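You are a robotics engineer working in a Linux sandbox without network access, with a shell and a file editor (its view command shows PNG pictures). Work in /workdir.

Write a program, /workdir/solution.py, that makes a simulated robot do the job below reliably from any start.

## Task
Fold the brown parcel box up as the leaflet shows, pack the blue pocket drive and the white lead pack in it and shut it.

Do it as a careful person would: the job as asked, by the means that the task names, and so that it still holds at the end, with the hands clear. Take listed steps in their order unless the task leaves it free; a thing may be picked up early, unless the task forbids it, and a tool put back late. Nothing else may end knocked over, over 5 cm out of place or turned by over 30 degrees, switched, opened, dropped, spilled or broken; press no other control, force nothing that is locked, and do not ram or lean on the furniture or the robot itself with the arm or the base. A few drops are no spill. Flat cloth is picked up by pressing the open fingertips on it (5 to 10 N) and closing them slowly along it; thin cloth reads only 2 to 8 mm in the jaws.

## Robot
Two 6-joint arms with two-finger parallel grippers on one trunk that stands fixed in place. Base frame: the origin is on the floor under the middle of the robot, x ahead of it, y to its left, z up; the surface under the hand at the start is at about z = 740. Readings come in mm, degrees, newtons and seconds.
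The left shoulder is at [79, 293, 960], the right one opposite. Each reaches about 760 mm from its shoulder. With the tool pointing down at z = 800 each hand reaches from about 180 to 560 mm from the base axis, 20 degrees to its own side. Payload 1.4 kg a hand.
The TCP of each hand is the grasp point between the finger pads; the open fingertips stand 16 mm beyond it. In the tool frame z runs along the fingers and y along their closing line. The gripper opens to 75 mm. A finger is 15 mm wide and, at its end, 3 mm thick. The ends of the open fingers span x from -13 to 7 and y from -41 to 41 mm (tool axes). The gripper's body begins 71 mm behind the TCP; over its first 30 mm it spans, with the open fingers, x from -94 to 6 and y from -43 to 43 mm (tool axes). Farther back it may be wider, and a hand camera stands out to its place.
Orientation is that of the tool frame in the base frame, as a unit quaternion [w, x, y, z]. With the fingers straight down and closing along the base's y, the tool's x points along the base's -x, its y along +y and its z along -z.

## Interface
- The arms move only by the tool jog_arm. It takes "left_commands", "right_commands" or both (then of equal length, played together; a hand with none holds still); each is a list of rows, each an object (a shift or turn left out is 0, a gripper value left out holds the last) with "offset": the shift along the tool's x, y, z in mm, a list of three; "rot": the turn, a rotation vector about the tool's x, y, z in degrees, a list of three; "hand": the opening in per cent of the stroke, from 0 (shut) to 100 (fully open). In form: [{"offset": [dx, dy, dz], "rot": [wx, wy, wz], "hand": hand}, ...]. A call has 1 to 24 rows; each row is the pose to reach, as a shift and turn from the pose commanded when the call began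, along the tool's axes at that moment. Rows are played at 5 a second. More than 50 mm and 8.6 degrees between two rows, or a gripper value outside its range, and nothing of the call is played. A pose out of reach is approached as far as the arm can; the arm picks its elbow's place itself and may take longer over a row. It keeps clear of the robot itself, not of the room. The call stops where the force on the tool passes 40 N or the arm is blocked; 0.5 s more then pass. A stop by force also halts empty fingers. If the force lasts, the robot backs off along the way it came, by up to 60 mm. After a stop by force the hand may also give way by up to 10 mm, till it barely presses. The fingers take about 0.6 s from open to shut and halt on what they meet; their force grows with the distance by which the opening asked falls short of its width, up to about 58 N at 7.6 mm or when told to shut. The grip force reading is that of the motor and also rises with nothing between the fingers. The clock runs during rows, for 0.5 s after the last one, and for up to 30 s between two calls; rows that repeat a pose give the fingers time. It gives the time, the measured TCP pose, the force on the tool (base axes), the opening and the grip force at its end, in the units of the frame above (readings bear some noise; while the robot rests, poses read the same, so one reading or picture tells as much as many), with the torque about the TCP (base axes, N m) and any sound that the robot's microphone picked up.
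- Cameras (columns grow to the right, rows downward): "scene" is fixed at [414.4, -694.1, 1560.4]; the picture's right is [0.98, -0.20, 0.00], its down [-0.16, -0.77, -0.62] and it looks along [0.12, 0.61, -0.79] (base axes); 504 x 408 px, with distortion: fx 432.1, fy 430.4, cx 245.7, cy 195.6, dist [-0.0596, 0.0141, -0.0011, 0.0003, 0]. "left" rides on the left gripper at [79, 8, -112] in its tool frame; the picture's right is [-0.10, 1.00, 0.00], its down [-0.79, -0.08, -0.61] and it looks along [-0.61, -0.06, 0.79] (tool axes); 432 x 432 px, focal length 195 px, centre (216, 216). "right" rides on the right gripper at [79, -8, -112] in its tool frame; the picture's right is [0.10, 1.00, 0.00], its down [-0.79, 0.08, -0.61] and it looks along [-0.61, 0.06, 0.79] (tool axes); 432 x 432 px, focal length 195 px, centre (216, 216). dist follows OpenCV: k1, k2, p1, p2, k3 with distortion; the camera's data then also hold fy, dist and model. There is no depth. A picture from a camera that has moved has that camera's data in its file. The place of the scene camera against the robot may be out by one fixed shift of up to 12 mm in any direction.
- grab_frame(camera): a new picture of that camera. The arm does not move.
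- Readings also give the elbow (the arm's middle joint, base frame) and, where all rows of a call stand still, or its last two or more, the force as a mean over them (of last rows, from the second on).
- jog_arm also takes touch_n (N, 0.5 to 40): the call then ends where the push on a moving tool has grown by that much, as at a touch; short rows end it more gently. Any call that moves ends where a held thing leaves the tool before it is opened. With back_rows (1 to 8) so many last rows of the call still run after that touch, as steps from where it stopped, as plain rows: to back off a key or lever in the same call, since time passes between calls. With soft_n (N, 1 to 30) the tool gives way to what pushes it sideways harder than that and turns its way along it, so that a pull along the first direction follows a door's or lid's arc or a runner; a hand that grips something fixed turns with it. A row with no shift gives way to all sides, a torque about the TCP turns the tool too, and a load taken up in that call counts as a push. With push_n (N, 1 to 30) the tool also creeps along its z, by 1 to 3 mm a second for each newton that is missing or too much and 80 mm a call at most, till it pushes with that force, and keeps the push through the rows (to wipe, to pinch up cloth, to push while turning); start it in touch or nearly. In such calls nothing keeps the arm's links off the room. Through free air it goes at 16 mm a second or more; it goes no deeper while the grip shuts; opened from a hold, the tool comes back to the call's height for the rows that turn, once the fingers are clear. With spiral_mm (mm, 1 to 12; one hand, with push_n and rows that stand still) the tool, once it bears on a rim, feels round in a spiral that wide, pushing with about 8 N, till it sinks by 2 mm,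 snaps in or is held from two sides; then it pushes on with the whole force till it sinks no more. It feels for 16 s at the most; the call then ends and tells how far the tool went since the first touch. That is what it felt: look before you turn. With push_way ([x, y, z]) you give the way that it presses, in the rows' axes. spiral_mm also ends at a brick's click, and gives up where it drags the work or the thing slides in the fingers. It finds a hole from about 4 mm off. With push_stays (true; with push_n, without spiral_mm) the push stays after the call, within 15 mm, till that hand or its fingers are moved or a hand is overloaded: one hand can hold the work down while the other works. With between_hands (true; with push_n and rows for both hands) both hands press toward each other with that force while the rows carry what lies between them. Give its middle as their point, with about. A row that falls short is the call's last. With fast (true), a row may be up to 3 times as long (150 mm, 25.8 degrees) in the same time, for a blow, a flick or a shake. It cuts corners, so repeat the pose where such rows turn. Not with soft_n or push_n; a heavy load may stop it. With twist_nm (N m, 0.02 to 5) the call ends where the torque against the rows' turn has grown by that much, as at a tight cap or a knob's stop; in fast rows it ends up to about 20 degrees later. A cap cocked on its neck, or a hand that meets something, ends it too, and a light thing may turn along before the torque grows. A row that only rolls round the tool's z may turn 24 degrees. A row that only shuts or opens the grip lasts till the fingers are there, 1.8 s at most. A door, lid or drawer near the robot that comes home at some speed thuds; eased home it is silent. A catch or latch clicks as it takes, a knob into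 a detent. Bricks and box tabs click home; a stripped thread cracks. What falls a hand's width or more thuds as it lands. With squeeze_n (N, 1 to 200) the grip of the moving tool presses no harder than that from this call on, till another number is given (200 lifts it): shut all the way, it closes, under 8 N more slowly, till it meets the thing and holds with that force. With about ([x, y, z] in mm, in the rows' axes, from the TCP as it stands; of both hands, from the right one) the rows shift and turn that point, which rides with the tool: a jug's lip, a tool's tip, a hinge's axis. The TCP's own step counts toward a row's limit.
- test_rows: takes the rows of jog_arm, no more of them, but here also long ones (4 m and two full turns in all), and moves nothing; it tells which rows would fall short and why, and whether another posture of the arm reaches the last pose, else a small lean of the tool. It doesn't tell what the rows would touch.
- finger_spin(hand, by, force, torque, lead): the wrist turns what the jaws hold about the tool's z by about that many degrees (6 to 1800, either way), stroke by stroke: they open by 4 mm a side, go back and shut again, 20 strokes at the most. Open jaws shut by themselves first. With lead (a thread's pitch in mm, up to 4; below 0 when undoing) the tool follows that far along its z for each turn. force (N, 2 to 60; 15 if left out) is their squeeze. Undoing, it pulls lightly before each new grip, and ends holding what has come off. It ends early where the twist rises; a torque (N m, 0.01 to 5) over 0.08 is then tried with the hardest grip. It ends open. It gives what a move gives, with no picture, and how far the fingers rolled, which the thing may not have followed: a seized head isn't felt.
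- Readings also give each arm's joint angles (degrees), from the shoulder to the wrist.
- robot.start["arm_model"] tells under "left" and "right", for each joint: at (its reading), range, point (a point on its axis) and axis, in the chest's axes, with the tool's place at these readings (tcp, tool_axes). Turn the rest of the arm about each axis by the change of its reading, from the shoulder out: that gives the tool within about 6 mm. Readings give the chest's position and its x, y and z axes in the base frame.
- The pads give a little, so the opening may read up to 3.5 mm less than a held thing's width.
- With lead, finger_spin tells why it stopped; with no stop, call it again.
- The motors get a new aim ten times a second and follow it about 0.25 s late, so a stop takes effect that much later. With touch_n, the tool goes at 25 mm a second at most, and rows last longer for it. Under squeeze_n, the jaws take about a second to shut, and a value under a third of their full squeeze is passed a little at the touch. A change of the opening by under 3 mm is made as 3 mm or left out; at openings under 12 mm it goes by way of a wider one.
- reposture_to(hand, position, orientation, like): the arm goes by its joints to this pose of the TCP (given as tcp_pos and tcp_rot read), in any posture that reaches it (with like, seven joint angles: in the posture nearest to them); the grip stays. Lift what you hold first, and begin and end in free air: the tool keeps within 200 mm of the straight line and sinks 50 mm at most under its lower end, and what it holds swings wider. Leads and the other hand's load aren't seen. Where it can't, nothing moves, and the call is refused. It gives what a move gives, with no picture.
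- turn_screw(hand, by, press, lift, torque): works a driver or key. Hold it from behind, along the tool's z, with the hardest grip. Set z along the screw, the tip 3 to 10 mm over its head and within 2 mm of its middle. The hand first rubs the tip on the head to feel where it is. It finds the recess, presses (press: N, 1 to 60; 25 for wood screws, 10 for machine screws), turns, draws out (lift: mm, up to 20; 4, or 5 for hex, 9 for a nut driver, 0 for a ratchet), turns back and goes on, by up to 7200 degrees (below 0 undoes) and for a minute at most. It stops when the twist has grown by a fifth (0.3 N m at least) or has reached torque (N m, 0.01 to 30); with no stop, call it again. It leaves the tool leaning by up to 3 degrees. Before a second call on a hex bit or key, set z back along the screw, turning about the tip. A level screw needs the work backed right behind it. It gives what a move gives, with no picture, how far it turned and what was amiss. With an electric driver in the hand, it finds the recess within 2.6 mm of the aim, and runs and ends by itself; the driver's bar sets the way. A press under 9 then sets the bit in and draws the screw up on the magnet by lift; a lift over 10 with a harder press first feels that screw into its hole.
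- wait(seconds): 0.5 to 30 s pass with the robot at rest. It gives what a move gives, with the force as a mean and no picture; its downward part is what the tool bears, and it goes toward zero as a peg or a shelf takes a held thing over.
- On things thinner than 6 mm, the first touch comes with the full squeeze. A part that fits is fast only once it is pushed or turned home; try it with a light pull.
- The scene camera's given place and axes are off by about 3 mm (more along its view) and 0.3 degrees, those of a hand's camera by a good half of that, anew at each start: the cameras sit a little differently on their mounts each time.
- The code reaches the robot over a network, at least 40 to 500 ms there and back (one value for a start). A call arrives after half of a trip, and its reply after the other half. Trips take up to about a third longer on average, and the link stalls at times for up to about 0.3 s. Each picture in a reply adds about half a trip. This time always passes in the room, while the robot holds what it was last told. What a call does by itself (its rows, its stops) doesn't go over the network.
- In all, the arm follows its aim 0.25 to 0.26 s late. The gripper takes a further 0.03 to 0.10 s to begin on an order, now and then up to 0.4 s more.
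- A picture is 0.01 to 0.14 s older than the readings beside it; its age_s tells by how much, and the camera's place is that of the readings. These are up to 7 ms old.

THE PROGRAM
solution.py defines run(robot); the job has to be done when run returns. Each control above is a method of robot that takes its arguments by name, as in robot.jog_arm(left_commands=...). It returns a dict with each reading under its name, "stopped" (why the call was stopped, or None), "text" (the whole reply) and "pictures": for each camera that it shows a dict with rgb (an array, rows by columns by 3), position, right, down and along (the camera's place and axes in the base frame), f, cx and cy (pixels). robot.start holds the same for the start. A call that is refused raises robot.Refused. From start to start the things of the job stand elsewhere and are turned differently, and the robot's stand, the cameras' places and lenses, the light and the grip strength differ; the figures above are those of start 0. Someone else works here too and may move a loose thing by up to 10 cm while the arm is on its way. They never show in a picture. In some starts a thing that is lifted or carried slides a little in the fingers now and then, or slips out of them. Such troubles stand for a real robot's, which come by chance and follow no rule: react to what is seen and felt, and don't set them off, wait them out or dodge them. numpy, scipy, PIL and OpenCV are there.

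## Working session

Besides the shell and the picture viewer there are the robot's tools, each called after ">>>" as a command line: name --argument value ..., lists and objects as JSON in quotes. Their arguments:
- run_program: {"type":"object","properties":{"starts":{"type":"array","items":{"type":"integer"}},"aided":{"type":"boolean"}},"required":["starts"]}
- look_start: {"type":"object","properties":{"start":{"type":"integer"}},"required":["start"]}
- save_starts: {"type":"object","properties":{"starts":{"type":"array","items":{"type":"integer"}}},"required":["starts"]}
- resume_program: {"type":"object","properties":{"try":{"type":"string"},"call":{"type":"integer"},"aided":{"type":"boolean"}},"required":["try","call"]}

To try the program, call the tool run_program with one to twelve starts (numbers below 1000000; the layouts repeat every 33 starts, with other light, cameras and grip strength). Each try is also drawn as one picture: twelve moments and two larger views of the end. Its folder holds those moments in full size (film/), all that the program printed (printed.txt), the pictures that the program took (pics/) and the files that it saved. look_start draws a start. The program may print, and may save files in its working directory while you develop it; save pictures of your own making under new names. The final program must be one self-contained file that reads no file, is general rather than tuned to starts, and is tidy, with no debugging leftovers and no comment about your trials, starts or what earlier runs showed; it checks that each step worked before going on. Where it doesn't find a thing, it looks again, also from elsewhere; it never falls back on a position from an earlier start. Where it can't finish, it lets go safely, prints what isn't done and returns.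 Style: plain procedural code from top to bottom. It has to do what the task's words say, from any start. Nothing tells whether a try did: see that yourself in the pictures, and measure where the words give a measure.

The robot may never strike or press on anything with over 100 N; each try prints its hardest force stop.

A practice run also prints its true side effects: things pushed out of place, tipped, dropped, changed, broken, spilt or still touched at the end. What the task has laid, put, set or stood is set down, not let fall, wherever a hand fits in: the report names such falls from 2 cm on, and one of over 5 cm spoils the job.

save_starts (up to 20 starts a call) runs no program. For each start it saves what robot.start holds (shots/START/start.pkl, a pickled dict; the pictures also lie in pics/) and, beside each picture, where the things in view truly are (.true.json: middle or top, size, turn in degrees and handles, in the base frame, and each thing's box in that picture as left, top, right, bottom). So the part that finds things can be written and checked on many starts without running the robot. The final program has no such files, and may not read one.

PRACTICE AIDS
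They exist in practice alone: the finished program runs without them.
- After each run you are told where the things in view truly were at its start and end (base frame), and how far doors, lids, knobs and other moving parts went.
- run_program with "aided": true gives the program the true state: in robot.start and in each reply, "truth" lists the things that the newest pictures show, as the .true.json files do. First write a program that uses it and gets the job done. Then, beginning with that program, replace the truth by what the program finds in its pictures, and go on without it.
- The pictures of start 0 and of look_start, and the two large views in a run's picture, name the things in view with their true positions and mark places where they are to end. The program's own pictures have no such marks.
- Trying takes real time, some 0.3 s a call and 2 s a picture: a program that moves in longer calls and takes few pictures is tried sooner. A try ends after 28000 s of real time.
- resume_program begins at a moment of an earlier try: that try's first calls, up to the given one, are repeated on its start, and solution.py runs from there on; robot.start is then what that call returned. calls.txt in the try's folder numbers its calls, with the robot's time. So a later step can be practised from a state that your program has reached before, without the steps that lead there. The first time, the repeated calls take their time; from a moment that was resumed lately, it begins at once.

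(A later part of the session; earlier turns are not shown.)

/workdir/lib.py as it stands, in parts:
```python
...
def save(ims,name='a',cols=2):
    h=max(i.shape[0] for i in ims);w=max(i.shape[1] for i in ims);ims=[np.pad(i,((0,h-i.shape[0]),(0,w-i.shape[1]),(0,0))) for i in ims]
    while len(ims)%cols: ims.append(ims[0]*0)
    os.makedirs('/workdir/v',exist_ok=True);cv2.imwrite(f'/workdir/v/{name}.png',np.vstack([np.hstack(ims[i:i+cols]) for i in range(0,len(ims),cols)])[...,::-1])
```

View /tmp/hand096.png

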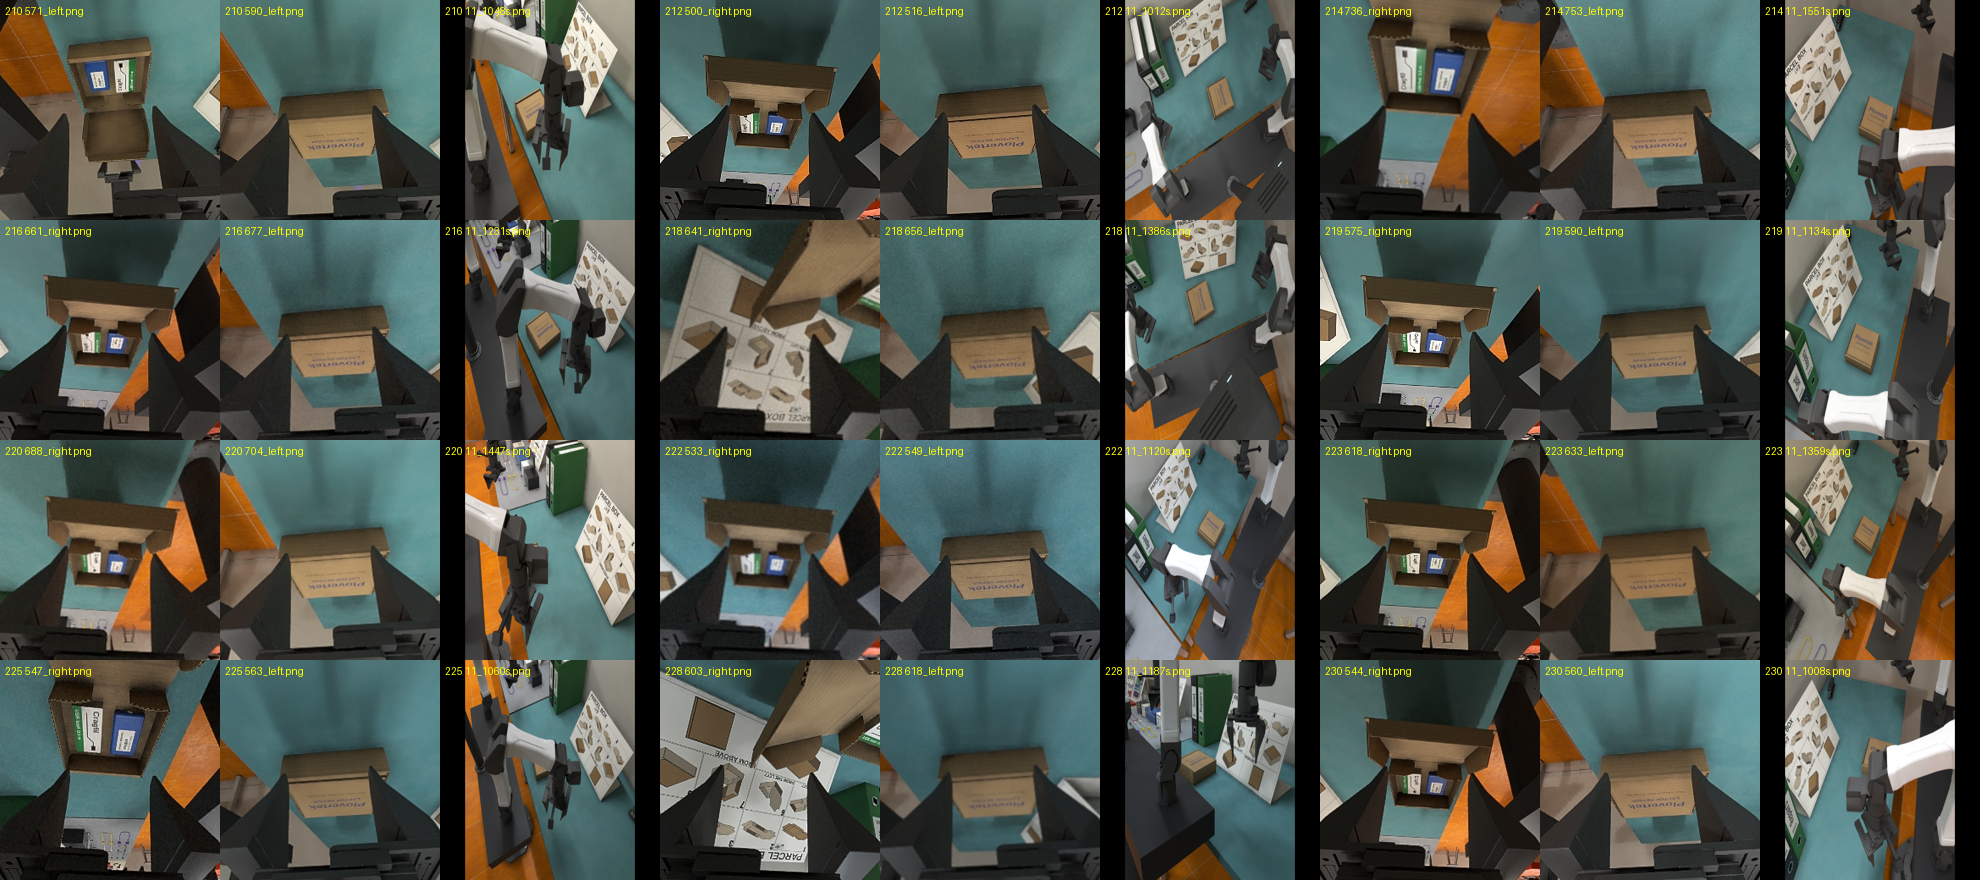

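View /tmp/alarm096.png

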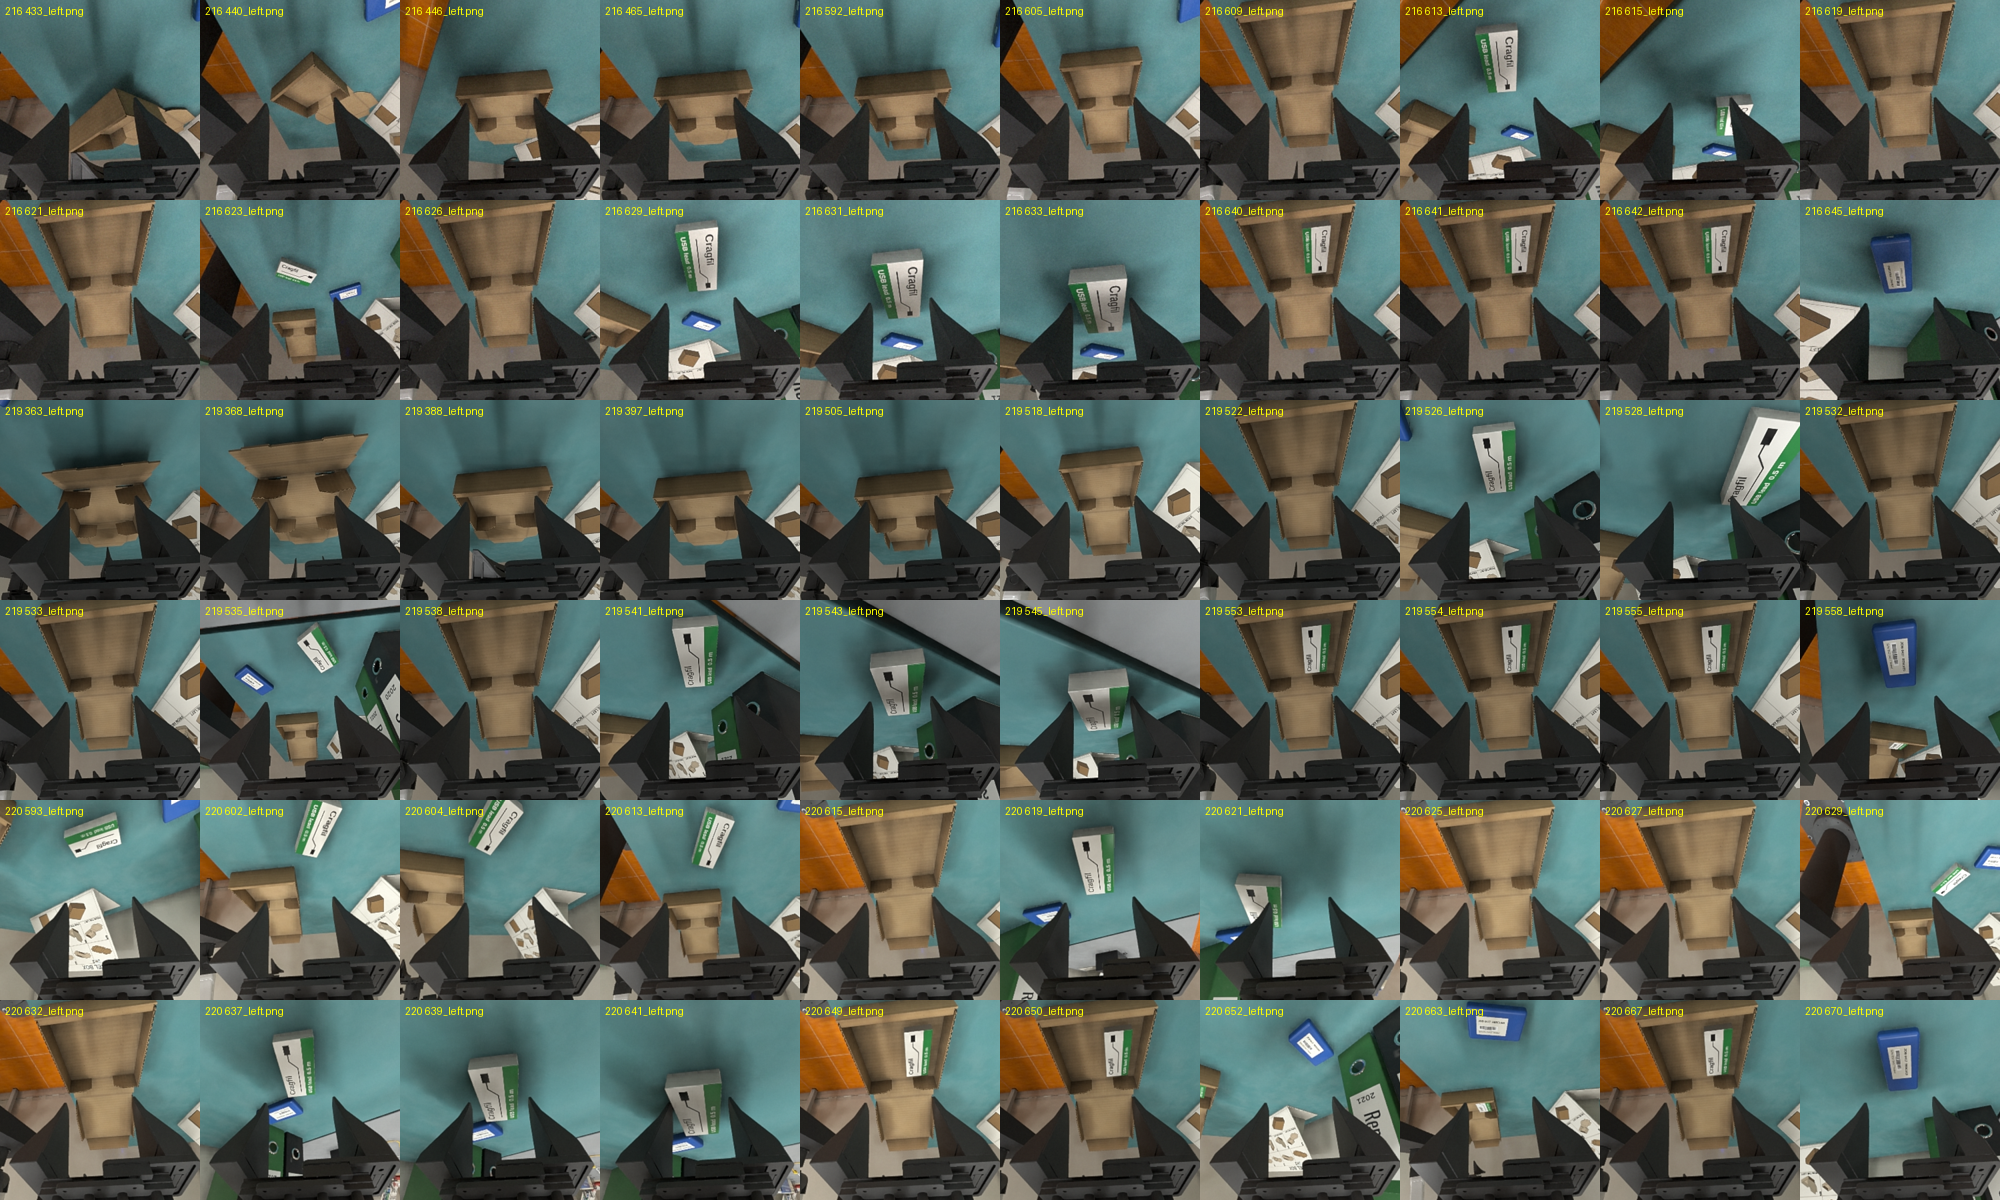

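```bash
cd /workdir; python3 - <<'E'
from PIL import Image, ImageDraw
import glob
W=260
M=Image.new('RGB',(7*W,2*W))
for r,s in enumerate((218,228)):
    for j,f in enumerate(sorted(glob.glob(f'runs/096_start{s}/pics/*.png'))[-7:]):
        im=Image.open(f).convert('RGB').resize((W,W)); ImageDraw.Draw(im).text((5,5),f'{s} {f.split("/")[-1]}',fill=(255,255,0))
        M.paste(im,(j*W,r*W))
M.save('/tmp/two096.png')
E
cmp solution.py runs/096_start230/solution.py && echo "final file is the one that ran"
```

```text
final file is the one that ran
```

View /tmp/two096.png

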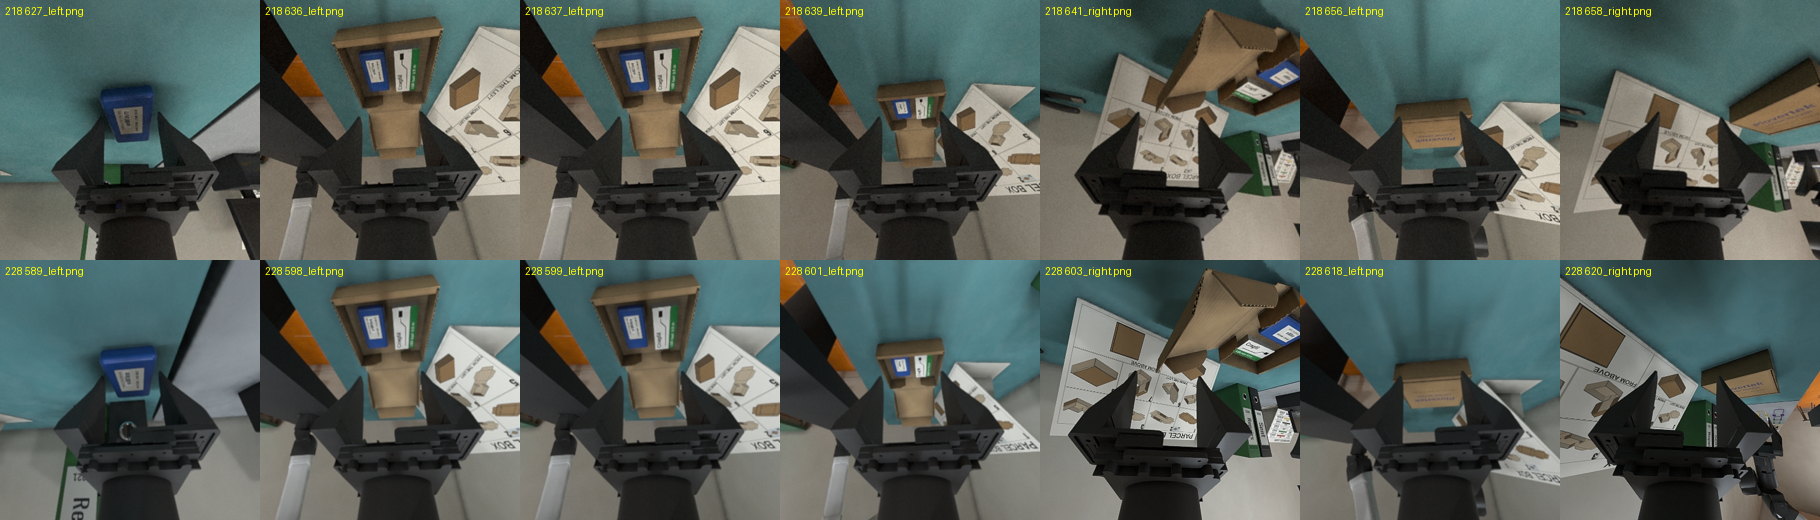

